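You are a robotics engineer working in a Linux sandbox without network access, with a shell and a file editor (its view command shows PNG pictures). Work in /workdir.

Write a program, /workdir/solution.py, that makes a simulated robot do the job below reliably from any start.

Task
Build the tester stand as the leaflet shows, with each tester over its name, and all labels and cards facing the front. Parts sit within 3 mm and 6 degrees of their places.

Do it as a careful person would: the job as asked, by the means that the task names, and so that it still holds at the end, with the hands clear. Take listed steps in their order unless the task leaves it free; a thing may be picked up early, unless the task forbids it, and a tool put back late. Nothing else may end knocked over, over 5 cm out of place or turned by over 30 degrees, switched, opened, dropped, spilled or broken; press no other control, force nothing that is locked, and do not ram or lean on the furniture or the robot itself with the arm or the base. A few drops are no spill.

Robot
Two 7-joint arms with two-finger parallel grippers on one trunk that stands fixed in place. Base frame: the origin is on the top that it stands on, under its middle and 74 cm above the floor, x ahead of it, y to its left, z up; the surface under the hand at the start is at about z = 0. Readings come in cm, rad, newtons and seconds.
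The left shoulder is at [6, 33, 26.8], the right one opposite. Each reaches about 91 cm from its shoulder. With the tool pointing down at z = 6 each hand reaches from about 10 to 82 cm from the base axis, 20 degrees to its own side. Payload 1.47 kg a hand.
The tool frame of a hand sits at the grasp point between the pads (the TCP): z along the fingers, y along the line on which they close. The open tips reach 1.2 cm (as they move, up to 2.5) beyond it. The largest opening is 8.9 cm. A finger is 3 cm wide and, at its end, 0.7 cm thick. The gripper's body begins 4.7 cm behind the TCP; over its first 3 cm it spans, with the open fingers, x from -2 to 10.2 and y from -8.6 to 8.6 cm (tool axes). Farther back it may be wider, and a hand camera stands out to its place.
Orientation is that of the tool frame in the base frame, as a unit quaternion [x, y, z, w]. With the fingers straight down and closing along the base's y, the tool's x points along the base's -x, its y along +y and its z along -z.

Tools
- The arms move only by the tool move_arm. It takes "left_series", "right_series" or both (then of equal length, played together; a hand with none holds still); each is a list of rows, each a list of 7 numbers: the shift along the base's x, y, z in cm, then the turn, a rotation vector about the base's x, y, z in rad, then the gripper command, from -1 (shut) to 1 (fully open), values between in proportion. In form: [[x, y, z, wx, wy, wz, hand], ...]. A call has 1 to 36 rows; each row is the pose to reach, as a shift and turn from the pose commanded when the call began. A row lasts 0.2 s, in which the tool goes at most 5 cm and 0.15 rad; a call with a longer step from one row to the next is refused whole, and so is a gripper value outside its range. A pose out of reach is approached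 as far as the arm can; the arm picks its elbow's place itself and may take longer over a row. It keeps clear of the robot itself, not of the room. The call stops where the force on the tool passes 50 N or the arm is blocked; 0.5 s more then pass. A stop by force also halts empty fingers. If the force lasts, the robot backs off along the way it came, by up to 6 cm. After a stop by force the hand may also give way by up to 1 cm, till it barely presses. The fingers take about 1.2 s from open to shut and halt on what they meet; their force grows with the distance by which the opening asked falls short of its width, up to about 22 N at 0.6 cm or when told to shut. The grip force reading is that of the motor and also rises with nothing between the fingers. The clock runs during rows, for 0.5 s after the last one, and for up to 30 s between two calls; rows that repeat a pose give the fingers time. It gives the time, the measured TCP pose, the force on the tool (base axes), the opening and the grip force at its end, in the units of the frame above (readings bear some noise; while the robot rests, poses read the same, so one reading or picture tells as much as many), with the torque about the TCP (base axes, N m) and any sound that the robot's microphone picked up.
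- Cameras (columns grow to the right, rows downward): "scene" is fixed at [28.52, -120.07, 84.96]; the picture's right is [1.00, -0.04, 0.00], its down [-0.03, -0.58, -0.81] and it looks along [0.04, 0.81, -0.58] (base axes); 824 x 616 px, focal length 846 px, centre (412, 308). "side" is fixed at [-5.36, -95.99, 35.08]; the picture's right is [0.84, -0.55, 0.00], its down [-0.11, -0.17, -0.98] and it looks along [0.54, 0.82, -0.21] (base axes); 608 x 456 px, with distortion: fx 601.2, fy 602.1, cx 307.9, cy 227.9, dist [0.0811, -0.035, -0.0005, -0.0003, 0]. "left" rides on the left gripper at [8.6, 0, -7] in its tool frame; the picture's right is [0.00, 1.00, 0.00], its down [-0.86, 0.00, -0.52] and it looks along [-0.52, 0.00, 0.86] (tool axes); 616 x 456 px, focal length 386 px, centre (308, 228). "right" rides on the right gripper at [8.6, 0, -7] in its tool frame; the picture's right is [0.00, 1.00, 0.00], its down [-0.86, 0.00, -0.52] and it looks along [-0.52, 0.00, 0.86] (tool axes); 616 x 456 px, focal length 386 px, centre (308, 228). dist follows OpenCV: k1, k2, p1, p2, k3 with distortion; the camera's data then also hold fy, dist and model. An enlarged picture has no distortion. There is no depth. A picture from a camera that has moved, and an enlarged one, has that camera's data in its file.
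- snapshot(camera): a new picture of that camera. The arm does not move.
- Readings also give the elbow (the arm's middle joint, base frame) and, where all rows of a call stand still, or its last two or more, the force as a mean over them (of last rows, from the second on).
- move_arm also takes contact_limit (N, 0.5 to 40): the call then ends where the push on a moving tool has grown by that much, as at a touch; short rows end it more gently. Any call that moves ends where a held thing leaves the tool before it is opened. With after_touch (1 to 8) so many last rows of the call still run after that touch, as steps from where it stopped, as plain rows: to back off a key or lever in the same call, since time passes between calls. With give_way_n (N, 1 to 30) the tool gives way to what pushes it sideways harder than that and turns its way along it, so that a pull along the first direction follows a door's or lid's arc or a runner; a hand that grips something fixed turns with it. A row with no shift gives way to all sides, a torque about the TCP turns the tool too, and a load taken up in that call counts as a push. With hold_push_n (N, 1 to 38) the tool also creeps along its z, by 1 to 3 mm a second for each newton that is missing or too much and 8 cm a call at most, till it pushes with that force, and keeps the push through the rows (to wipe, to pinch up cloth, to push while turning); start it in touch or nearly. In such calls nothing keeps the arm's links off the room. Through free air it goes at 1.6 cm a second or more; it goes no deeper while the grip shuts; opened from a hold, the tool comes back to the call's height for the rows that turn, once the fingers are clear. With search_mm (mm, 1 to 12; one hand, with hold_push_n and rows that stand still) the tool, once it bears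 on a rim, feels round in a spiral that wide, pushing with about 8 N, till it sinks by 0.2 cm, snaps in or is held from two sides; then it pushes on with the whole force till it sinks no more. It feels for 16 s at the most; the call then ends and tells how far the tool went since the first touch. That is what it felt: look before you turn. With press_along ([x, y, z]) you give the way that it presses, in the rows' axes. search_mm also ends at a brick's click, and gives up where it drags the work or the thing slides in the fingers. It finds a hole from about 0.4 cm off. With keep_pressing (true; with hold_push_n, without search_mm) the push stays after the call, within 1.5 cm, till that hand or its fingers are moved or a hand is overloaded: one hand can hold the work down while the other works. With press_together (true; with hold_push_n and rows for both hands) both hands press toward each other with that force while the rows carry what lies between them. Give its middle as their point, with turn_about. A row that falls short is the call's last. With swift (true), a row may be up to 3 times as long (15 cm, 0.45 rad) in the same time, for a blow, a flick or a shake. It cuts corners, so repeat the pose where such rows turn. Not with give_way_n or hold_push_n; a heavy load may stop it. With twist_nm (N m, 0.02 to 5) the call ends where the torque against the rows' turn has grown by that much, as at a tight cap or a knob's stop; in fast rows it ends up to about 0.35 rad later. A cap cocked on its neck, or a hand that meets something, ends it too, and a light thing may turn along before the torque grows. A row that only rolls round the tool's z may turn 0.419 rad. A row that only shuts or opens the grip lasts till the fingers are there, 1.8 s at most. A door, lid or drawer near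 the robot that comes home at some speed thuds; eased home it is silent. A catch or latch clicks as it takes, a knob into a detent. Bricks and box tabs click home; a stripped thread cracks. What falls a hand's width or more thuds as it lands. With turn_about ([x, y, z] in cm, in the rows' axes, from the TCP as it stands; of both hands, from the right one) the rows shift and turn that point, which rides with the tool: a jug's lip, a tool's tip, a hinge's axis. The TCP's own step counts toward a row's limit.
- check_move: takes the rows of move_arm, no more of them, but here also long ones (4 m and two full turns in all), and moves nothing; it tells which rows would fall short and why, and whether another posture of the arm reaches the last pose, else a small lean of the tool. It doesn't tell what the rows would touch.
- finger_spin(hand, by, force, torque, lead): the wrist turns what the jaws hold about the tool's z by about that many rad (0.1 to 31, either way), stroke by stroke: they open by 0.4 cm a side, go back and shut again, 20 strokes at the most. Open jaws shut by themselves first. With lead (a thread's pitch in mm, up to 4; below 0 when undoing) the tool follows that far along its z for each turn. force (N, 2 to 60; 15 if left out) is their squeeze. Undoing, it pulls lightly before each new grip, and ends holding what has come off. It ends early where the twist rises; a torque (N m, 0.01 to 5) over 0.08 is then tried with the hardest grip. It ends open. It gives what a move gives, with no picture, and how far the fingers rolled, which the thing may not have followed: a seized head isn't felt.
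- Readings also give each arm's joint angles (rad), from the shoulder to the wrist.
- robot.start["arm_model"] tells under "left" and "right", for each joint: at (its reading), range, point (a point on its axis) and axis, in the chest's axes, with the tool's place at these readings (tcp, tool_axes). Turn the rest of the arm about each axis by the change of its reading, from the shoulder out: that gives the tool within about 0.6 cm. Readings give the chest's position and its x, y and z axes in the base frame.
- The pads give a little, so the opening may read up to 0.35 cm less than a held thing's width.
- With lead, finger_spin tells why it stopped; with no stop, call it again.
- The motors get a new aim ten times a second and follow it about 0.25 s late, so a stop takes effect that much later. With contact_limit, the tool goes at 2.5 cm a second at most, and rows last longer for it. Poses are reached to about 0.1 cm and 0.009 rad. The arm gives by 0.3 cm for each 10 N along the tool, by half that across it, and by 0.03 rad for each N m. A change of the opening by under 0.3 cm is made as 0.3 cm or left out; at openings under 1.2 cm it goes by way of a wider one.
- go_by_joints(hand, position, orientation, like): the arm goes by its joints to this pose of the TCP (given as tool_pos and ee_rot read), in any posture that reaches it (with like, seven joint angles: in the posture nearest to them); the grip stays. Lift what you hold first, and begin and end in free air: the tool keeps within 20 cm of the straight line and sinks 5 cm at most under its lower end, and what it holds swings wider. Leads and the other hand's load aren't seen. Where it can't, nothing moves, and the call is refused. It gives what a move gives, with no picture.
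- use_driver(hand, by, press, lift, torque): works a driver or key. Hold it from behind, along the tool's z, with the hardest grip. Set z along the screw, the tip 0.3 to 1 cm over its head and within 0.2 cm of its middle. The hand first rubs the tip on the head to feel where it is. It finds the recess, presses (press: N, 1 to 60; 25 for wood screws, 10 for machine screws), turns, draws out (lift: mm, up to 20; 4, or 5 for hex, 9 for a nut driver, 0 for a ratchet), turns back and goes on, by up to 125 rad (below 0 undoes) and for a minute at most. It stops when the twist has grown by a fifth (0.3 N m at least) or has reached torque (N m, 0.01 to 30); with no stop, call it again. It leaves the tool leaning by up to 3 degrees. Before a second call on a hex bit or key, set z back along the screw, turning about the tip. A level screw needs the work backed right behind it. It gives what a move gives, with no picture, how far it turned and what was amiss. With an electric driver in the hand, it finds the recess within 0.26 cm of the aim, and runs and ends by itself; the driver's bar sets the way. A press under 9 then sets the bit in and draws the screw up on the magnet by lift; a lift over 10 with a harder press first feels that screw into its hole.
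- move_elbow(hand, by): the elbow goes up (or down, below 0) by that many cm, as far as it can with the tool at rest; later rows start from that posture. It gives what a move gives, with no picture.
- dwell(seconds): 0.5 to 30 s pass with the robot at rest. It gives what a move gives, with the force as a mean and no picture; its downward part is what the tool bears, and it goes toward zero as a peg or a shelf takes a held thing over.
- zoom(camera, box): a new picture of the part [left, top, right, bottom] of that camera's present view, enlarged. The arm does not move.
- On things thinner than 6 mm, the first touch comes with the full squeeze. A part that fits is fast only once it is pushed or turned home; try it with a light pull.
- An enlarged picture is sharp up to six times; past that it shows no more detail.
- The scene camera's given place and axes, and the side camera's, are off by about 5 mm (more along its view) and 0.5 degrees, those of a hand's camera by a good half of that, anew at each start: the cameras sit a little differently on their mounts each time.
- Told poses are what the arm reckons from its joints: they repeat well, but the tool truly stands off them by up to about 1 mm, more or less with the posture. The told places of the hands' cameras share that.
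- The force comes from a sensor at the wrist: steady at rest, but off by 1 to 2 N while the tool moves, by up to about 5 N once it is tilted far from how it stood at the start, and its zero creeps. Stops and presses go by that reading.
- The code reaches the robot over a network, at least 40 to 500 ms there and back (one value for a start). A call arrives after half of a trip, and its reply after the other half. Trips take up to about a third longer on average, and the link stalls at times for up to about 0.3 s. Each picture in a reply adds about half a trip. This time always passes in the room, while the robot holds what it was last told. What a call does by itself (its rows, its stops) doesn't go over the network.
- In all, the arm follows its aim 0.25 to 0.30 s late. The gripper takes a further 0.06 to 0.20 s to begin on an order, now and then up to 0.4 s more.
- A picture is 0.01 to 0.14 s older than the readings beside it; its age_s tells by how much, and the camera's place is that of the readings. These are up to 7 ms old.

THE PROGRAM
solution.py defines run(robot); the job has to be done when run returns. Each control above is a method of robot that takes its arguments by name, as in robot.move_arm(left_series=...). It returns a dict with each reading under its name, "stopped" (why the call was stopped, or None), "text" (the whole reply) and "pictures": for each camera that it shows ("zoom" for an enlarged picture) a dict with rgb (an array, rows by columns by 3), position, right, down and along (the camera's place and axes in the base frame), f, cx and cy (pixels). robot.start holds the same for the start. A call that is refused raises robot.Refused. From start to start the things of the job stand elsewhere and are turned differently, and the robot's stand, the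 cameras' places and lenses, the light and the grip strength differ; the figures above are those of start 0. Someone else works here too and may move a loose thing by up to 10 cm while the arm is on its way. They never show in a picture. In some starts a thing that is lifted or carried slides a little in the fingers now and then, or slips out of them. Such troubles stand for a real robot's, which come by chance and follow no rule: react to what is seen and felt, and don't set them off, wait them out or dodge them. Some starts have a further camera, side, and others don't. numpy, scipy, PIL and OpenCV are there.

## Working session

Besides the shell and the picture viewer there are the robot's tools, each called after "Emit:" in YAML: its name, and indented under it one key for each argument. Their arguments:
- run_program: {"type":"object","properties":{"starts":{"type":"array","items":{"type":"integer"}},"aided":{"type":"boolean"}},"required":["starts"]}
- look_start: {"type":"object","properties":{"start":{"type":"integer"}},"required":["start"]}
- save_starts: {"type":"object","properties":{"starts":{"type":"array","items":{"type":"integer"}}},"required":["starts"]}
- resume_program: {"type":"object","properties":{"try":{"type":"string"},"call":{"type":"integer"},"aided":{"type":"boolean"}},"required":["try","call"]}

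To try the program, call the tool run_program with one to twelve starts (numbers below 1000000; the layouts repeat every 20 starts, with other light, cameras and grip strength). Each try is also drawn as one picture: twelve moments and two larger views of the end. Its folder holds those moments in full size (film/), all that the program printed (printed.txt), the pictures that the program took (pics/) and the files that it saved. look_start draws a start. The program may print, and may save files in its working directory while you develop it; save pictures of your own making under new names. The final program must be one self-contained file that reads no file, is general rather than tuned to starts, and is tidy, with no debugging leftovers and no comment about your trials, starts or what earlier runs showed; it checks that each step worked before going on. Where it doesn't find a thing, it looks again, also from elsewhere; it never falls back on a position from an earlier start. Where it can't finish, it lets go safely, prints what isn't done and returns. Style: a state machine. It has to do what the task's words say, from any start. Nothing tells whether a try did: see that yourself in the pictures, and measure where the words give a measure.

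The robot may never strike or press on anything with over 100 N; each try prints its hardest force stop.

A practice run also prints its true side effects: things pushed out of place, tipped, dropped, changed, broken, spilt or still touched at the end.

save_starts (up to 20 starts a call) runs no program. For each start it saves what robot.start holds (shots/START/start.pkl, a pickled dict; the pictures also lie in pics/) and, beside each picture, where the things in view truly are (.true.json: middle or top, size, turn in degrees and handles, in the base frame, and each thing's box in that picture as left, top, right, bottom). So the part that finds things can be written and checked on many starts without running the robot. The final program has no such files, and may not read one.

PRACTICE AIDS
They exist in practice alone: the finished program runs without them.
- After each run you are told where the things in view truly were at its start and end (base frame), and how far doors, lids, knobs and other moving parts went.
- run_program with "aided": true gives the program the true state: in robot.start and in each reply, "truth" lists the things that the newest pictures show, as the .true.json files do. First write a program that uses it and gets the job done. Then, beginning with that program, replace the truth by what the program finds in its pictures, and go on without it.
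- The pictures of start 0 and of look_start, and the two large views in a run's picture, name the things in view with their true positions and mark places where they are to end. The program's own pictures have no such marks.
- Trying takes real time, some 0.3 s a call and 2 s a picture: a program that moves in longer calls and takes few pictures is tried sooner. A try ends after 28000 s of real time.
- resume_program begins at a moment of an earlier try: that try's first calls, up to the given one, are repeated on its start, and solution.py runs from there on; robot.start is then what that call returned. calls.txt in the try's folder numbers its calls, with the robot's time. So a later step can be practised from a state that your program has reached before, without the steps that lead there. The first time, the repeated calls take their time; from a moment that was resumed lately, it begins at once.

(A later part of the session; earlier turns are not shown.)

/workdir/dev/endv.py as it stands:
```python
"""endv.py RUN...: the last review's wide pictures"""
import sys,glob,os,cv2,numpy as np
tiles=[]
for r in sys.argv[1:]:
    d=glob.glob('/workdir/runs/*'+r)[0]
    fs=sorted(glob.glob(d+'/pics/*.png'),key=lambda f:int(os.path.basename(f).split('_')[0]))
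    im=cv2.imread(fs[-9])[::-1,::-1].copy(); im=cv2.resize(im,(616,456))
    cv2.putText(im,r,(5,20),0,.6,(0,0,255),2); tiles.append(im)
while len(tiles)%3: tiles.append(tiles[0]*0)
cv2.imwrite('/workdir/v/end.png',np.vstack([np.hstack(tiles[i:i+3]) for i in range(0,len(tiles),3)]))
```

Emit:
run_program:
  starts: [195,196,197,198,199,200,201,202,203,204,205,206]
  aided: false

```text
start 195: the program ran to its end; ended at 1303 s after 860 calls; force stops 0; side effects: none; picture: runs/054_start195/film.png
truly, at the start (base frame, cm): tester stand middle [27.1, -9.4, 1.2], turned -86.0 degrees; plinth middle [17.1, -27.3, 2.1], turned 135.0 degrees; night lotion tester middle [30.6, -36.2, 5.9], turned -33.0 degrees; hand lotion tester middle [24.1, -38.4, 5.4], turned 135.0 degrees; foot talc tester middle [31.4, -29.3, 4.8], turned -89.0 degrees; grooved post middle [25.2, 25.2, 5.8], turned -90.0 degrees; grooved post middle [25.2, 12.2, 5.8], turned -90.0 degrees; header card middle [31.9, 18.7, 9.3], turned -90.0 degrees; price ticket middle [19.9, 18.7, 2.7], turned -90.0 degrees; baby t-shirt middle [49.1, -7.0, 3.8], its own corners (two of the hem, then the upper outer ends) [[44.3, -10.6, 0.6], [47.6, -9.2, 0.6], [57.3, -12.1, 1.1], [45.5, 2.2, 0.5]], the middle of its top edge [57.2, -2.5, 1.1], 24% lying open; linen basket middle [48.5, -6.0, 3.5], turned -90.0 degrees; tester stand leaflet middle [50.8, -45.2, 13.3], turned -99.0 degrees; tester board middle [26.7, -33.9, 0.3], turned -89.0 degrees; card board middle [25.7, 18.7, 1.9], turned -90.0 degrees
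truly, at the end (base frame, cm): tester stand middle [27.1, -9.4, 1.2], turned -86.0 degrees; plinth middle [27.0, -9.4, 3.2], turned -86.0 degrees; night lotion tester middle [27.0, -9.3, 8.6], turned -85.0 degrees; hand lotion tester middle [26.4, -2.2, 5.7], turned -85.0 degrees; foot talc tester middle [27.5, -16.6, 5.1], turned -87.0 degrees; grooved post middle [30.7, 0.1, 5.4], turned -87.0 degrees; grooved post middle [32.0, -18.2, 5.4], turned -85.0 degrees; header card middle [31.3, -9.1, 10.9], turned -86.0 degrees; price ticket middle [22.7, -9.6, 3.1], turned -86.0 degrees; tester stand leaflet middle [50.8, -45.2, 13.3], turned -99.0 degrees; pump head middle [26.0, -82.0, 18.9], turned -90.0 degrees; screw collar middle [26.0, -80.0, 13.5], turned -90.0 degrees; lotion pump middle [26.0, -80.0, 12.0], turned -90.0 degrees; tester board middle [26.7, -33.9, 0.3], turned -89.0 degrees
Trouble: the plinth is not between the fingers.
Trouble: the left hand was stopped on its way: stopped in row 17 (left hand): the held thing left the tool; the commanded pose is now the measured one.
Trouble: lifting the price ticket ended early: stopped in row 10 (left hand): the held thing left the tool; the commanded pose is now the measured one.
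The tester stand is built.

start 196: the program ran to its end; ended at 1252 s after 782 calls; force stops 0; side effects: none; picture: runs/054_start196/film.png
truly, at the start (base frame, cm): tester stand middle [28.5, 5.4, 1.2], turned -79.0 degrees; plinth middle [22.6, -17.0, 2.2], turned 15.0 degrees; night lotion tester middle [36.3, -23.3, 5.9], turned -90.0 degrees; hand lotion tester middle [28.6, -24.5, 5.4], turned 79.0 degrees; foot talc tester middle [34.4, -15.3, 4.8], turned 45.0 degrees; grooved post middle [31.0, 38.0, 5.8], turned -90.0 degrees; grooved post middle [31.0, 25.0, 5.8], turned -90.0 degrees; header card middle [37.7, 31.5, 9.3], turned -90.0 degrees; price ticket middle [25.7, 31.5, 2.7], turned -90.0 degrees; tester board middle [31.5, -18.5, 0.3], turned -90.0 degrees; card board middle [31.5, 31.5, 1.9], turned -90.0 degrees; tester stand leaflet middle [56.5, -31.7, 13.3], turned -102.0 degrees; baby t-shirt middle [54.1, 7.9, 3.8], its own corners (two of the hem, then the upper outer ends) [[49.3, 4.4, 0.6], [52.6, 5.8, 0.6], [62.3, 2.9, 1.1], [50.5, 17.2, 0.5]], the middle of its top edge [62.2, 12.4, 1.1], 24% lying open; linen basket middle [53.5, 9.0, 3.5], turned -90.0 degrees
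truly, at the end (base frame, cm): tester stand middle [28.5, 5.4, 1.2], turned -79.0 degrees; plinth middle [28.3, 5.3, 3.2], turned 101.0 degrees; night lotion tester middle [28.4, 5.3, 8.6], turned -79.0 degrees; hand lotion tester middle [26.9, 12.4, 5.7], turned -80.0 degrees; foot talc tester middle [29.7, -1.7, 5.1], turned -78.0 degrees; grooved post middle [30.8, 15.2, 5.4], turned -79.0 degrees; grooved post middle [34.4, -2.8, 5.4], turned -79.0 degrees; header card middle [32.6, 6.1, 10.9], turned -79.0 degrees; price ticket middle [24.2, 4.5, 3.1], turned -79.0 degrees; pump head middle [31.0, -67.0, 18.9], turned -90.0 degrees; screw collar middle [31.0, -65.0, 13.5], turned -90.0 degrees; lotion pump middle [31.0, -65.0, 12.0], turned -90.0 degrees; bulk lotion bottle middle [31.0, -65.0, 6.9], turned -90.0 degrees; tester stand leaflet middle [56.5, -31.7, 13.3], turned -102.0 degrees; card board middle [31.5, 31.5, 1.9], turned -90.0 degrees
The tester stand is built.

start 197: the program ran to its end; ended at 1194 s after 904 calls; force stops 0; side effects: none; picture: runs/054_start197/film.png
truly, at the start (base frame, cm): tester stand middle [22.6, 1.6, 1.2], turned -84.0 degrees; plinth middle [20.6, -16.3, 2.2], turned -116.0 degrees; night lotion tester middle [28.0, -29.2, 5.9], turned -121.0 degrees; hand lotion tester middle [19.9, -28.2, 5.4], turned -89.0 degrees; foot talc tester middle [27.9, -17.6, 4.8], turned 77.0 degrees; grooved post middle [26.2, 32.4, 5.8], turned -91.0 degrees; grooved post middle [26.0, 19.4, 5.8], turned -91.0 degrees; header card middle [32.8, 25.8, 9.3], turned -91.0 degrees; price ticket middle [20.8, 26.0, 2.7], turned -91.0 degrees; tester stand leaflet middle [53.6, -36.8, 13.3], turned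 -78.0 degrees; baby t-shirt middle [49.1, 3.0, 3.8], its own corners (two of the hem, then the upper outer ends) [[44.3, -0.6, 0.6], [47.6, 0.8, 0.6], [57.3, -2.1, 1.1], [45.5, 12.2, 0.5]], the middle of its top edge [57.2, 7.5, 1.1], 24% lying open; card board middle [26.6, 25.9, 1.9], turned -91.0 degrees; linen basket middle [48.5, 4.0, 3.5], turned -90.0 degrees; tester board middle [24.6, -23.4, 0.3], turned -89.0 degrees
truly, at the end (base frame, cm): tester stand middle [22.6, 1.6, 1.2], turned -84.0 degrees; plinth middle [22.4, 1.6, 3.2], turned -84.0 degrees; night lotion tester middle [22.4, 1.6, 8.6], turned -87.0 degrees; hand lotion tester middle [21.6, 8.7, 5.7], turned -85.0 degrees; foot talc tester middle [23.2, -5.6, 5.1], turned -84.0 degrees; grooved post middle [25.7, 11.2, 5.4], turned -84.0 degrees; grooved post middle [27.7, -7.0, 5.4], turned -84.0 degrees; header card middle [26.7, 2.0, 10.9], turned -84.0 degrees; price ticket middle [18.2, 1.1, 3.1], turned -84.0 degrees; pump head middle [26.0, -72.0, 18.9], turned -90.0 degrees; screw collar middle [26.0, -70.0, 13.5], turned -90.0 degrees; lotion pump middle [26.0, -70.0, 12.0], turned -90.0 degrees; tester stand leaflet middle [53.6, -36.8, 13.3], turned -78.0 degrees; bulk lotion bottle middle [26.0, -70.0, 6.9], turned -90.0 degrees
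The tester stand is built.

start 198: the program ran to its end; ended at 1586 s after 1137 calls; force stops 0; side effects: none; picture: runs/054_start198/film.png
truly, at the start (base frame, cm): tester stand middle [29.3, -2.7, 1.2], turned -85.0 degrees; plinth middle [30.2, -23.8, 2.2], turned 1.0 degrees; night lotion tester middle [36.9, -32.2, 5.9], turned -86.0 degrees; hand lotion tester middle [27.3, -33.0, 5.4], turned -86.0 degrees; foot talc tester middle [36.2, -23.0, 4.8], turned -86.0 degrees; grooved post middle [30.8, 30.7, 5.8], turned -92.0 degrees; grooved post middle [30.5, 17.7, 5.8], turned -92.0 degrees; header card middle [37.4, 24.1, 9.3], turned -92.0 degrees; price ticket middle [25.4, 24.4, 2.7], turned -92.0 degrees; baby t-shirt middle [54.1, -2.0, 3.8], its own corners (two of the hem, then the upper outer ends) [[49.3, -5.6, 0.6], [52.6, -4.2, 0.6], [62.3, -7.1, 1.1], [50.5, 7.2, 0.5]], the middle of its top edge [62.2, 2.5, 1.1], 24% lying open; card board middle [31.2, 24.2, 1.9], turned -92.0 degrees; linen basket middle [53.5, -1.0, 3.5], turned -90.0 degrees; tester board middle [31.7, -27.8, 0.3], turned -86.0 degrees; tester stand leaflet middle [58.9, -40.0, 13.3], turned -82.0 degrees
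truly, at the end (base frame, cm): tester stand middle [29.3, -2.7, 1.2], turned -85.0 degrees; plinth middle [29.2, -2.7, 3.2], turned -85.0 degrees; night lotion tester middle [29.2, -2.8, 8.6], turned -84.0 degrees; hand lotion tester middle [28.6, 4.4, 5.7], turned -84.0 degrees; foot talc tester middle [29.7, -10.0, 5.1], turned -85.0 degrees; grooved post middle [32.8, 6.8, 5.4], turned -85.0 degrees; grooved post middle [34.3, -11.5, 5.4], turned -84.0 degrees; header card middle [33.5, -2.4, 10.9], turned -85.0 degrees; price ticket middle [27.3, 24.3, 1.6], turned -91.0 degrees; pump head middle [31.0, -77.0, 18.9], turned -90.0 degrees; screw collar middle [31.0, -75.0, 13.5], turned -90.0 degrees; lotion pump middle [31.0, -75.0, 12.0], turned -90.0 degrees; tester stand leaflet middle [58.9, -40.0, 13.3], turned -82.0 degrees; bulk lotion bottle middle [31.0, -75.0, 6.9], turned -90.0 degrees; tester board middle [31.7, -27.8, 0.3], turned -86.0 degrees
Trouble: lifting the price ticket ended early: stopped in row 8 (right hand): the held thing left the tool; the commanded pose is now the measured one.
Trouble: the right hand was stopped on its way: stopped in row 7 (right hand): the held thing left the tool; the commanded pose is now the measured one.
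No hand can take the price ticket.
No hand can take the price ticket.
No hand can take the price ticket.
No hand can take the price ticket.
Not done: price ticket.

start 199: the program ran to its end; ended at 1120 s after 690 calls; force stops 0; side effects: none; picture: runs/054_start199/film.png
truly, at the start (base frame, cm): tester stand middle [28.3, 0.4, 1.2], turned -86.0 degrees; plinth middle [18.0, -16.9, 2.2], turned -155.0 degrees; night lotion tester middle [29.7, -27.7, 5.9], turned -88.0 degrees; hand lotion tester middle [19.2, -29.4, 5.4], turned 152.0 degrees; foot talc tester middle [29.3, -18.4, 4.8], turned -88.0 degrees; grooved post middle [26.0, 33.0, 5.8], turned -90.0 degrees; grooved post middle [26.0, 20.0, 5.8], turned -90.0 degrees; header card middle [32.7, 26.5, 9.3], turned -90.0 degrees; price ticket middle [20.7, 26.5, 2.7], turned -90.0 degrees; tester stand leaflet middle [50.7, -36.5, 13.3], turned -85.0 degrees; baby t-shirt middle [49.1, 3.0, 3.8], its own corners (two of the hem, then the upper outer ends) [[44.3, -0.6, 0.6], [47.6, 0.8, 0.6], [57.3, -2.1, 1.1], [45.5, 12.2, 0.5]], the middle of its top edge [57.2, 7.5, 1.1], 24% lying open; linen basket middle [48.5, 4.0, 3.5], turned -90.0 degrees; tester board middle [24.7, -23.1, 0.3], turned -88.0 degrees; card board middle [26.5, 26.5, 1.9], turned -90.0 degrees
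truly, at the end (base frame, cm): tester stand middle [28.3, 0.4, 1.2], turned -86.0 degrees; plinth middle [28.1, 0.4, 3.2], turned -86.0 degrees; night lotion tester middle [28.1, 0.5, 8.6], turned -87.0 degrees; hand lotion tester middle [27.5, 7.6, 5.7], turned -86.0 degrees; foot talc tester middle [28.6, -6.9, 5.1], turned -87.0 degrees; grooved post middle [31.8, 9.9, 5.4], turned -86.0 degrees; grooved post middle [33.1, -8.4, 5.4], turned -87.0 degrees; header card middle [32.5, 0.7, 10.9], turned -86.0 degrees; price ticket middle [23.9, 0.1, 3.1], turned -85.0 degrees; pump head middle [26.0, -72.0, 18.9], turned -90.0 degrees; screw collar middle [26.0, -70.0, 13.5], turned -90.0 degrees; lotion pump middle [26.0, -70.0, 12.0], turned -90.0 degrees; tester stand leaflet middle [50.7, -36.5, 13.3], turned -85.0 degrees; bulk lotion bottle middle [26.0, -70.0, 6.9], turned -90.0 degrees; card board middle [26.5, 26.5, 1.9], turned -90.0 degrees
The tester stand is built.

start 200: the program ran to its end; ended at 1119 s after 771 calls; force stops 0; side effects: none; picture: runs/054_start200/film.png
truly, at the start (base frame, cm): tester stand middle [27.4, -1.3, 1.2], turned -88.0 degrees; plinth middle [25.0, -17.7, 2.2], turned -179.0 degrees; night lotion tester middle [36.3, -28.3, 5.9], turned -90.0 degrees; hand lotion tester middle [26.7, -28.3, 5.4], turned -90.0 degrees; foot talc tester middle [36.3, -19.0, 4.8], turned -90.0 degrees; grooved post middle [31.0, 35.4, 5.8], turned -93.0 degrees; grooved post middle [30.3, 22.4, 5.8], turned -93.0 degrees; header card middle [37.3, 28.5, 9.3], turned -93.0 degrees; price ticket middle [25.4, 29.2, 2.7], turned -93.0 degrees; baby t-shirt middle [54.1, 3.0, 3.8], its own corners (two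 of the hem, then the upper outer ends) [[49.3, -0.6, 0.6], [52.6, 0.8, 0.6], [62.3, -2.1, 1.1], [50.5, 12.2, 0.5]], the middle of its top edge [62.2, 7.5, 1.1], 24% lying open; card board middle [31.2, 28.9, 1.9], turned -93.0 degrees; linen basket middle [53.5, 4.0, 3.5], turned -90.0 degrees; tester board middle [31.5, -23.5, 0.3], turned -90.0 degrees; tester stand leaflet middle [60.8, -35.9, 13.3], turned -92.0 degrees
truly, at the end (base frame, cm): tester stand middle [27.4, -1.3, 1.2], turned -88.0 degrees; plinth middle [27.3, -1.3, 3.2], turned -88.0 degrees; night lotion tester middle [27.3, -1.3, 8.6], turned -86.0 degrees; hand lotion tester middle [27.0, 5.9, 5.7], turned -86.0 degrees; foot talc tester middle [27.5, -8.6, 5.1], turned -88.0 degrees; grooved post middle [31.3, 7.9, 5.4], turned -87.0 degrees; grooved post middle [32.0, -10.3, 5.4], turned -88.0 degrees; header card middle [31.6, -1.2, 10.9], turned -88.0 degrees; price ticket middle [23.0, -1.5, 3.1], turned -88.0 degrees; pump head middle [31.0, -72.0, 18.9], turned -90.0 degrees; screw collar middle [31.0, -70.0, 13.5], turned -90.0 degrees; lotion pump middle [31.0, -70.0, 12.0], turned -90.0 degrees; bulk lotion bottle middle [31.0, -70.0, 6.9], turned -90.0 degrees; tester stand leaflet middle [60.8, -35.9, 13.3], turned -92.0 degrees; card board middle [31.2, 28.9, 1.9], turned -93.0 degrees
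The tester stand is built.

start 201: the program ran to its end; ended at 2635 s after 1386 calls; force stops 0; side effects: none; picture: runs/054_start201/film.png
truly, at the start (base frame, cm): tester stand middle [22.7, -5.2, 1.2], turned -97.0 degrees; plinth middle [18.9, -27.2, 2.2], turned 5.0 degrees; night lotion tester middle [31.3, -33.3, 5.9], turned -90.0 degrees; hand lotion tester middle [22.5, -35.3, 5.4], turned 165.0 degrees; foot talc tester middle [33.3, -26.7, 4.8], turned 39.0 degrees; grooved post middle [25.0, 28.4, 5.8], turned -86.0 degrees; grooved post middle [25.9, 15.4, 5.8], turned -86.0 degrees; header card middle [32.1, 22.3, 9.3], turned -86.0 degrees; price ticket middle [20.1, 21.5, 2.7], turned -86.0 degrees; baby t-shirt middle [49.1, -2.0, 3.8], its own corners (two of the hem, then the upper outer ends) [[44.3, -5.6, 0.6], [47.6, -4.2, 0.6], [57.3, -7.1, 1.1], [45.5, 7.2, 0.5]], the middle of its top edge [57.2, 2.5, 1.1], 24% lying open; tester stand leaflet middle [51.7, -41.4, 13.3], turned -92.0 degrees; linen basket middle [48.5, -1.0, 3.5], turned -90.0 degrees; tester board middle [26.5, -28.5, 0.3], turned -90.0 degrees; card board middle [25.9, 21.9, 1.9], turned -86.0 degrees
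truly, at the end (base frame, cm): tester stand middle [22.7, -5.2, 1.2], turned -97.0 degrees; plinth middle [22.5, -5.2, 3.2], turned 83.0 degrees; night lotion tester middle [22.5, -5.2, 8.6], turned -95.0 degrees; hand lotion tester middle [23.4, 2.0, 5.7], turned -94.0 degrees; foot talc tester middle [21.7, -12.4, 5.1], turned -96.0 degrees; grooved post middle [28.0, 3.4, 5.4], turned -97.0 degrees; grooved post middle [25.8, -14.8, 5.4], turned -97.0 degrees; header card middle [27.0, -5.7, 10.9], turned -97.0 degrees; price ticket middle [18.3, -4.8, 3.1], turned -97.0 degrees; pump head middle [26.0, -77.0, 18.9], turned -90.0 degrees; tester stand leaflet middle [51.7, -41.4, 13.3], turned -92.0 degrees; screw collar middle [26.0, -75.0, 13.5], turned -90.0 degrees; lotion pump middle [26.0, -75.0, 12.0], turned -90.0 degrees; bulk lotion bottle middle [26.0, -75.0, 6.9], turned -90.0 degrees; tester board middle [26.5, -28.5, 0.3], turned -90.0 degrees
Trouble: the right hand was stopped on its way: stopped in row 18 (right hand): the held thing left the tool; the commanded pose is now the measured one.
Trouble: the foot talc is not between the fingers.
Trouble: the left hand was stopped on its way: stopped in row 16 (left hand): the held thing left the tool; the commanded pose is now the measured one.
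Trouble: the left hand was stopped on its way: stopped in row 36 (left hand): the held thing left the tool; the commanded pose is now the measured one.
The tester stand is built.

start 202: the program ran to its end; ended at 1044 s after 755 calls; force stops 0; side effects: none; picture: runs/054_start202/film.png
truly, at the start (base frame, cm): tester stand middle [33.0, 6.6, 1.2], turned -95.0 degrees; plinth middle [23.9, -11.8, 2.2], turned -4.0 degrees; night lotion tester middle [34.5, -22.8, 5.9], turned -79.0 degrees; hand lotion tester middle [25.1, -24.5, 5.4], turned -79.0 degrees; foot talc tester middle [32.8, -13.6, 4.8], turned -79.0 degrees; grooved post middle [29.9, 39.1, 5.8], turned -87.0 degrees; grooved post middle [30.6, 26.2, 5.8], turned -87.0 degrees; header card middle [37.0, 33.0, 9.3], turned -87.0 degrees; price ticket middle [25.0, 32.4, 2.7], turned -87.0 degrees; card board middle [30.8, 32.7, 1.9], turned -87.0 degrees; baby t-shirt middle [54.1, 7.9, 3.8], its own corners (two of the hem, then the upper outer ends) [[49.3, 4.4, 0.6], [52.6, 5.8, 0.6], [62.3, 2.9, 1.1], [50.5, 17.2, 0.5]], the middle of its top edge [62.2, 12.4, 1.1], 24% lying open; linen basket middle [53.5, 9.0, 3.5], turned -90.0 degrees; tester board middle [28.9, -18.9, 0.3], turned -79.0 degrees; tester stand leaflet middle [51.6, -33.2, 13.3], turned -92.0 degrees
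truly, at the end (base frame, cm): tester stand middle [33.0, 6.6, 1.2], turned -95.0 degrees; plinth middle [32.8, 6.7, 3.2], turned 85.0 degrees; night lotion tester middle [32.9, 6.7, 8.6], turned -96.0 degrees; hand lotion tester middle [33.5, 13.9, 5.7], turned -95.0 degrees; foot talc tester middle [32.2, -0.6, 5.1], turned -98.0 degrees; grooved post middle [38.1, 15.3, 5.4], turned -95.0 degrees; grooved post middle [36.4, -2.9, 5.4], turned -95.0 degrees; header card middle [37.2, 6.2, 10.9], turned -95.0 degrees; price ticket middle [28.6, 7.0, 3.1], turned -95.0 degrees; pump head middle [31.0, -67.0, 18.9], turned -90.0 degrees; screw collar middle [31.0, -65.0, 13.5], turned -90.0 degrees; lotion pump middle [31.0, -65.0, 12.0], turned -90.0 degrees; bulk lotion bottle middle [31.0, -65.0, 6.9], turned -90.0 degrees; tester stand leaflet middle [51.6, -33.2, 13.3], turned -92.0 degrees; card board middle [30.8, 32.7, 1.9], turned -87.0 degrees
The tester stand is built.

start 203: the program ran to its end; ended at 1266 s after 835 calls; force stops 0; side effects: none; picture: runs/054_start203/film.png
truly, at the start (base frame, cm): tester stand middle [25.7, 0.7, 1.2], turned -93.0 degrees; plinth middle [22.9, -18.3, 2.2], turned -95.0 degrees; night lotion tester middle [31.7, -26.7, 5.9], turned -90.0 degrees; hand lotion tester middle [22.1, -26.8, 5.4], turned -90.0 degrees; foot talc tester middle [33.7, -15.7, 4.8], turned 146.0 degrees; grooved post middle [26.1, 35.0, 5.8], turned -96.0 degrees; grooved post middle [24.6, 22.1, 5.8], turned -96.0 degrees; header card middle [32.0, 27.8, 9.3], turned -96.0 degrees; price ticket middle [20.1, 29.1, 2.7], turned -96.0 degrees; baby t-shirt middle [49.1, 3.0, 3.8], its own corners (two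 of the hem, then the upper outer ends) [[44.3, -0.6, 0.6], [47.6, 0.8, 0.6], [57.3, -2.1, 1.1], [45.5, 12.2, 0.5]], the middle of its top edge [57.2, 7.5, 1.1], 24% lying open; linen basket middle [48.5, 4.0, 3.5], turned -90.0 degrees; card board middle [25.8, 28.5, 1.9], turned -96.0 degrees; tester board middle [26.9, -21.9, 0.3], turned -90.0 degrees; tester stand leaflet middle [53.0, -38.6, 13.3], turned -99.0 degrees
truly, at the end (base frame, cm): tester stand middle [25.7, 0.7, 1.2], turned -93.0 degrees; plinth middle [25.5, 0.6, 3.2], turned 86.0 degrees; night lotion tester middle [25.6, 0.6, 8.6], turned -95.0 degrees; hand lotion tester middle [25.9, 8.0, 5.7], turned -93.0 degrees; foot talc tester middle [25.1, -6.5, 5.1], turned -93.0 degrees; grooved post middle [30.4, 9.5, 5.4], turned -92.0 degrees; grooved post middle [29.4, -8.7, 5.4], turned -94.0 degrees; header card middle [30.0, 0.3, 10.9], turned -93.0 degrees; price ticket middle [21.3, 0.9, 3.1], turned -93.0 degrees; pump head middle [26.0, -72.0, 18.9], turned -90.0 degrees; screw collar middle [26.0, -70.0, 13.5], turned -90.0 degrees; lotion pump middle [26.0, -70.0, 12.0], turned -90.0 degrees; tester stand leaflet middle [53.0, -38.6, 13.3], turned -99.0 degrees; bulk lotion bottle middle [26.0, -70.0, 6.9], turned -90.0 degrees; card board middle [25.8, 28.5, 1.9], turned -96.0 degrees
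Trouble: the way with the hand lotion is barred.
The tester stand is built.

start 204: the program ran to its end; ended at 1195 s after 900 calls; force stops 0; side effects: none; picture: runs/054_start204/film.png
truly, at the start (base frame, cm): tester stand middle [22.6, -2.9, 1.2], turned -78.0 degrees; plinth middle [17.1, -22.3, 2.2], turned 140.0 degrees; night lotion tester middle [29.4, -31.7, 5.9], turned -94.0 degrees; hand lotion tester middle [19.8, -31.1, 5.4], turned -94.0 degrees; foot talc tester middle [30.0, -22.4, 4.8], turned -94.0 degrees; grooved post middle [26.2, 29.5, 5.8], turned -90.0 degrees; grooved post middle [26.2, 16.5, 5.8], turned -90.0 degrees; header card middle [32.9, 23.0, 9.3], turned -90.0 degrees; price ticket middle [20.9, 23.0, 2.7], turned -90.0 degrees; baby t-shirt middle [49.1, -2.0, 3.8], its own corners (two of the hem, then the upper outer ends) [[44.3, -5.6, 0.6], [47.6, -4.2, 0.6], [57.3, -7.1, 1.1], [45.5, 7.2, 0.5]], the middle of its top edge [57.2, 2.5, 1.1], 24% lying open; tester stand leaflet middle [47.9, -39.7, 13.3], turned -97.0 degrees; linen basket middle [48.5, -1.0, 3.5], turned -90.0 degrees; card board middle [26.7, 23.0, 1.9], turned -90.0 degrees; tester board middle [24.9, -26.6, 0.3], turned -94.0 degrees
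truly, at the end (base frame, cm): tester stand middle [22.6, -2.9, 1.2], turned -78.0 degrees; plinth middle [22.4, -2.9, 3.2], turned -78.0 degrees; night lotion tester middle [22.4, -3.0, 8.6], turned -80.0 degrees; hand lotion tester middle [21.0, 4.1, 5.7], turned -78.0 degrees; foot talc tester middle [23.9, -10.0, 5.1], turned -78.0 degrees; grooved post middle [24.9, 6.9, 5.4], turned -78.0 degrees; grooved post middle [28.6, -10.9, 5.4], turned -78.0 degrees; header card middle [26.8, -2.1, 10.9], turned -78.0 degrees; price ticket middle [18.3, -3.7, 3.1], turned -79.0 degrees; tester stand leaflet middle [47.9, -39.7, 13.3], turned -97.0 degrees; pump head middle [26.0, -77.0, 18.9], turned -90.0 degrees; screw collar middle [26.0, -75.0, 13.5], turned -90.0 degrees; lotion pump middle [26.0, -75.0, 12.0], turned -90.0 degrees; bulk lotion bottle middle [26.0, -75.0, 6.9], turned -90.0 degrees
The tester stand is built.

start 205: the program ran to its end; ended at 1270 s after 869 calls; force stops 0; side effects: none; picture: runs/054_start205/film.png
truly, at the start (base frame, cm): tester stand middle [23.4, 13.5, 1.2], turned -89.0 degrees; plinth middle [22.1, -5.2, 2.2], turned -148.0 degrees; night lotion tester middle [31.6, -15.1, 5.9], turned 87.0 degrees; hand lotion tester middle [21.7, -17.5, 5.4], turned -85.0 degrees; foot talc tester middle [30.5, -7.4, 4.8], turned -85.0 degrees; grooved post middle [26.0, 43.0, 5.8], turned -90.0 degrees; grooved post middle [26.0, 30.0, 5.8], turned -90.0 degrees; header card middle [32.7, 36.5, 9.3], turned -90.0 degrees; price ticket middle [20.7, 36.5, 2.7], turned -90.0 degrees; baby t-shirt middle [49.1, 12.9, 3.8], its own corners (two of the hem, then the upper outer ends) [[44.3, 9.4,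 0.6], [47.6, 10.8, 0.6], [57.3, 7.9, 1.1], [45.5, 22.2, 0.5]], the middle of its top edge [57.2, 17.4, 1.1], 24% lying open; linen basket middle [48.5, 14.0, 3.5], turned -90.0 degrees; tester stand leaflet middle [54.7, -24.9, 13.3], turned -95.0 degrees; card board middle [26.5, 36.5, 1.9], turned -90.0 degrees; tester board middle [26.1, -12.3, 0.3], turned -85.0 degrees
truly, at the end (base frame, cm): tester stand middle [23.4, 13.5, 1.2], turned -89.0 degrees; plinth middle [23.2, 13.6, 3.2], turned -89.0 degrees; night lotion tester middle [23.3, 13.6, 8.6], turned -91.0 degrees; hand lotion tester middle [23.1, 20.8, 5.7], turned -89.0 degrees; foot talc tester middle [23.3, 6.3, 5.1], turned -91.0 degrees; grooved post middle [27.5, 22.8, 5.4], turned -89.0 degrees; grooved post middle [27.7, 4.4, 5.4], turned -90.0 degrees; header card middle [27.7, 13.6, 10.9], turned -89.0 degrees; price ticket middle [19.0, 13.5, 3.1], turned -89.0 degrees; pump head middle [26.0, -62.0, 18.9], turned -90.0 degrees; screw collar middle [26.0, -60.0, 13.5], turned -90.0 degrees; lotion pump middle [26.0, -60.0, 12.0], turned -90.0 degrees; bulk lotion bottle middle [26.0, -60.0, 6.9], turned -90.0 degrees; card board middle [26.5, 36.5, 1.9], turned -90.0 degrees; tester stand leaflet middle [54.7, -24.9, 13.3], turned -95.0 degrees
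The tester stand is built.

start 206: the program ran to its end; ended at 1309 s after 998 calls; force stops 0; side effects: none; picture: runs/054_start206/film.png
truly, at the start (base frame, cm): tester stand middle [18.9, 0.8, 1.2], turned -97.0 degrees; plinth middle [19.9, -19.4, 2.2], turned -32.0 degrees; night lotion tester middle [26.3, -28.3, 5.9], turned -90.0 degrees; hand lotion tester middle [16.7, -28.3, 5.4], turned -90.0 degrees; foot talc tester middle [26.3, -19.0, 4.8], turned -90.0 degrees; grooved post middle [21.0, 33.0, 5.8], turned -90.0 degrees; grooved post middle [21.0, 20.0, 5.8], turned -90.0 degrees; header card middle [27.7, 26.5, 9.3], turned -90.0 degrees; price ticket middle [15.7, 26.5, 2.7], turned -90.0 degrees; baby t-shirt middle [44.1, 2.9, 3.8], its own corners (two of the hem, then the upper outer ends) [[39.3, -0.6, 0.6], [42.6, 0.8, 0.6], [52.3, -2.1, 1.1], [40.5, 12.2, 0.5]], the middle of its top edge [52.2, 7.4, 1.1], 24% lying open; linen basket middle [43.5, 4.0, 3.5], turned -90.0 degrees; tester stand leaflet middle [48.5, -38.2, 13.3], turned -83.0 degrees; card board middle [21.5, 26.5, 1.9], turned -90.0 degrees; tester board middle [21.5, -23.5, 0.3], turned -90.0 degrees
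truly, at the end (base frame, cm): tester stand middle [18.9, 0.8, 1.2], turned -97.0 degrees; plinth middle [18.8, 0.9, 3.2], turned 83.0 degrees; night lotion tester middle [18.8, 0.8, 8.6], turned -97.0 degrees; hand lotion tester middle [19.6, 8.0, 5.7], turned -97.0 degrees; foot talc tester middle [18.0, -6.3, 5.1], turned -98.0 degrees; grooved post middle [24.2, 9.4, 5.4], turned -97.0 degrees; grooved post middle [22.1, -8.7, 5.4], turned -97.0 degrees; header card middle [23.1, 0.4, 10.9], turned -97.0 degrees; price ticket middle [14.6, 1.3, 3.1], turned -97.0 degrees; pump head middle [21.0, -72.0, 18.9], turned -90.0 degrees; tester stand leaflet middle [48.5, -38.2, 13.3], turned -83.0 degrees; screw collar middle [21.0, -70.0, 13.5], turned -90.0 degrees; lotion pump middle [21.0, -70.0, 12.0], turned -90.0 degrees; bulk lotion bottle middle [21.0, -70.0, 6.9], turned -90.0 degrees
The tester stand is built.
```

```bash
cd /workdir; python3 dev/endv.py 054_start195 054_start196 054_start197 054_start199 054_start200 054_start201 054_start202 054_start203 054_start204 054_start205 054_start206 054_start198; python3 - <<'E'
import cv2
im=cv2.imread('/workdir/v/end.png'); cv2.imwrite('/workdir/v/end.png',cv2.resize(im,None,fx=.8,fy=.8,interpolation=cv2.INTER_AREA))
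E
```

```text
(no output)
```

View /workdir/v/end.png

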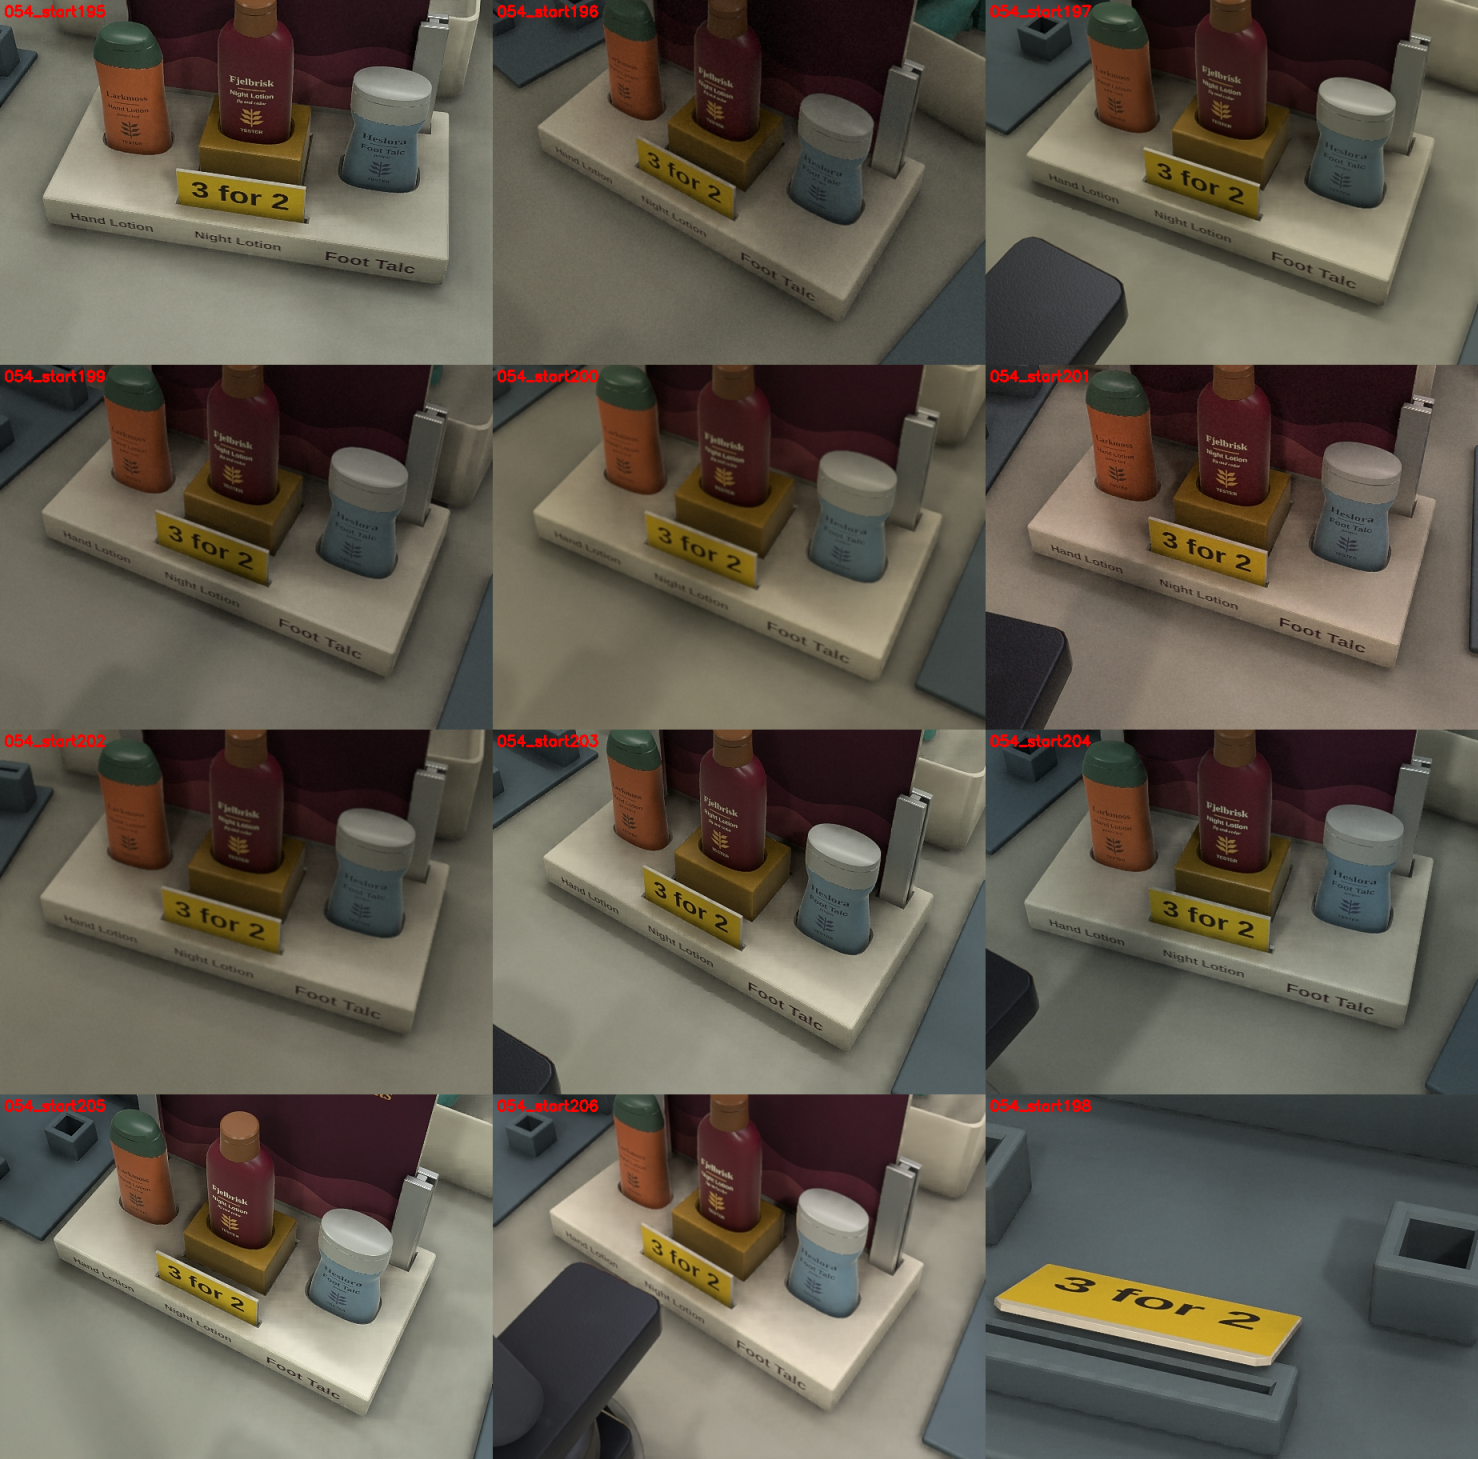

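View /workdir/runs/054_start198/film.png

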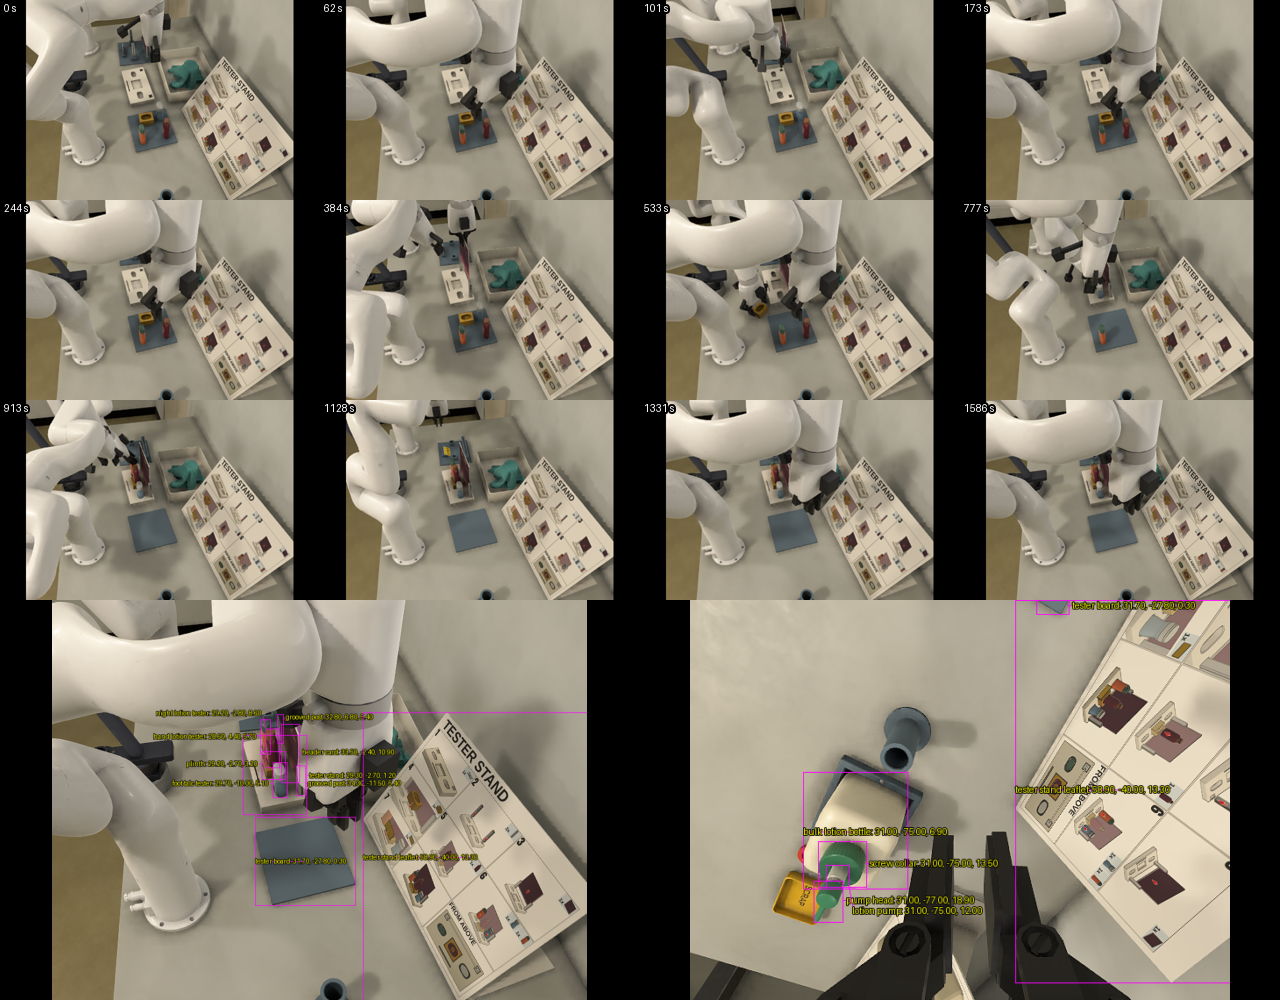

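```bash
cd /workdir && md5sum solution.py && wc -l solution.py && python3 -m py_compile solution.py && echo compiled && grep -nE "open\(|\.true|truth|pickle|imwrite|np\.load|np\.save" solution.py | head
```

```text
e825fb6d867a4fc67b68221da458f013  solution.py
2616 solution.py
compiled
```

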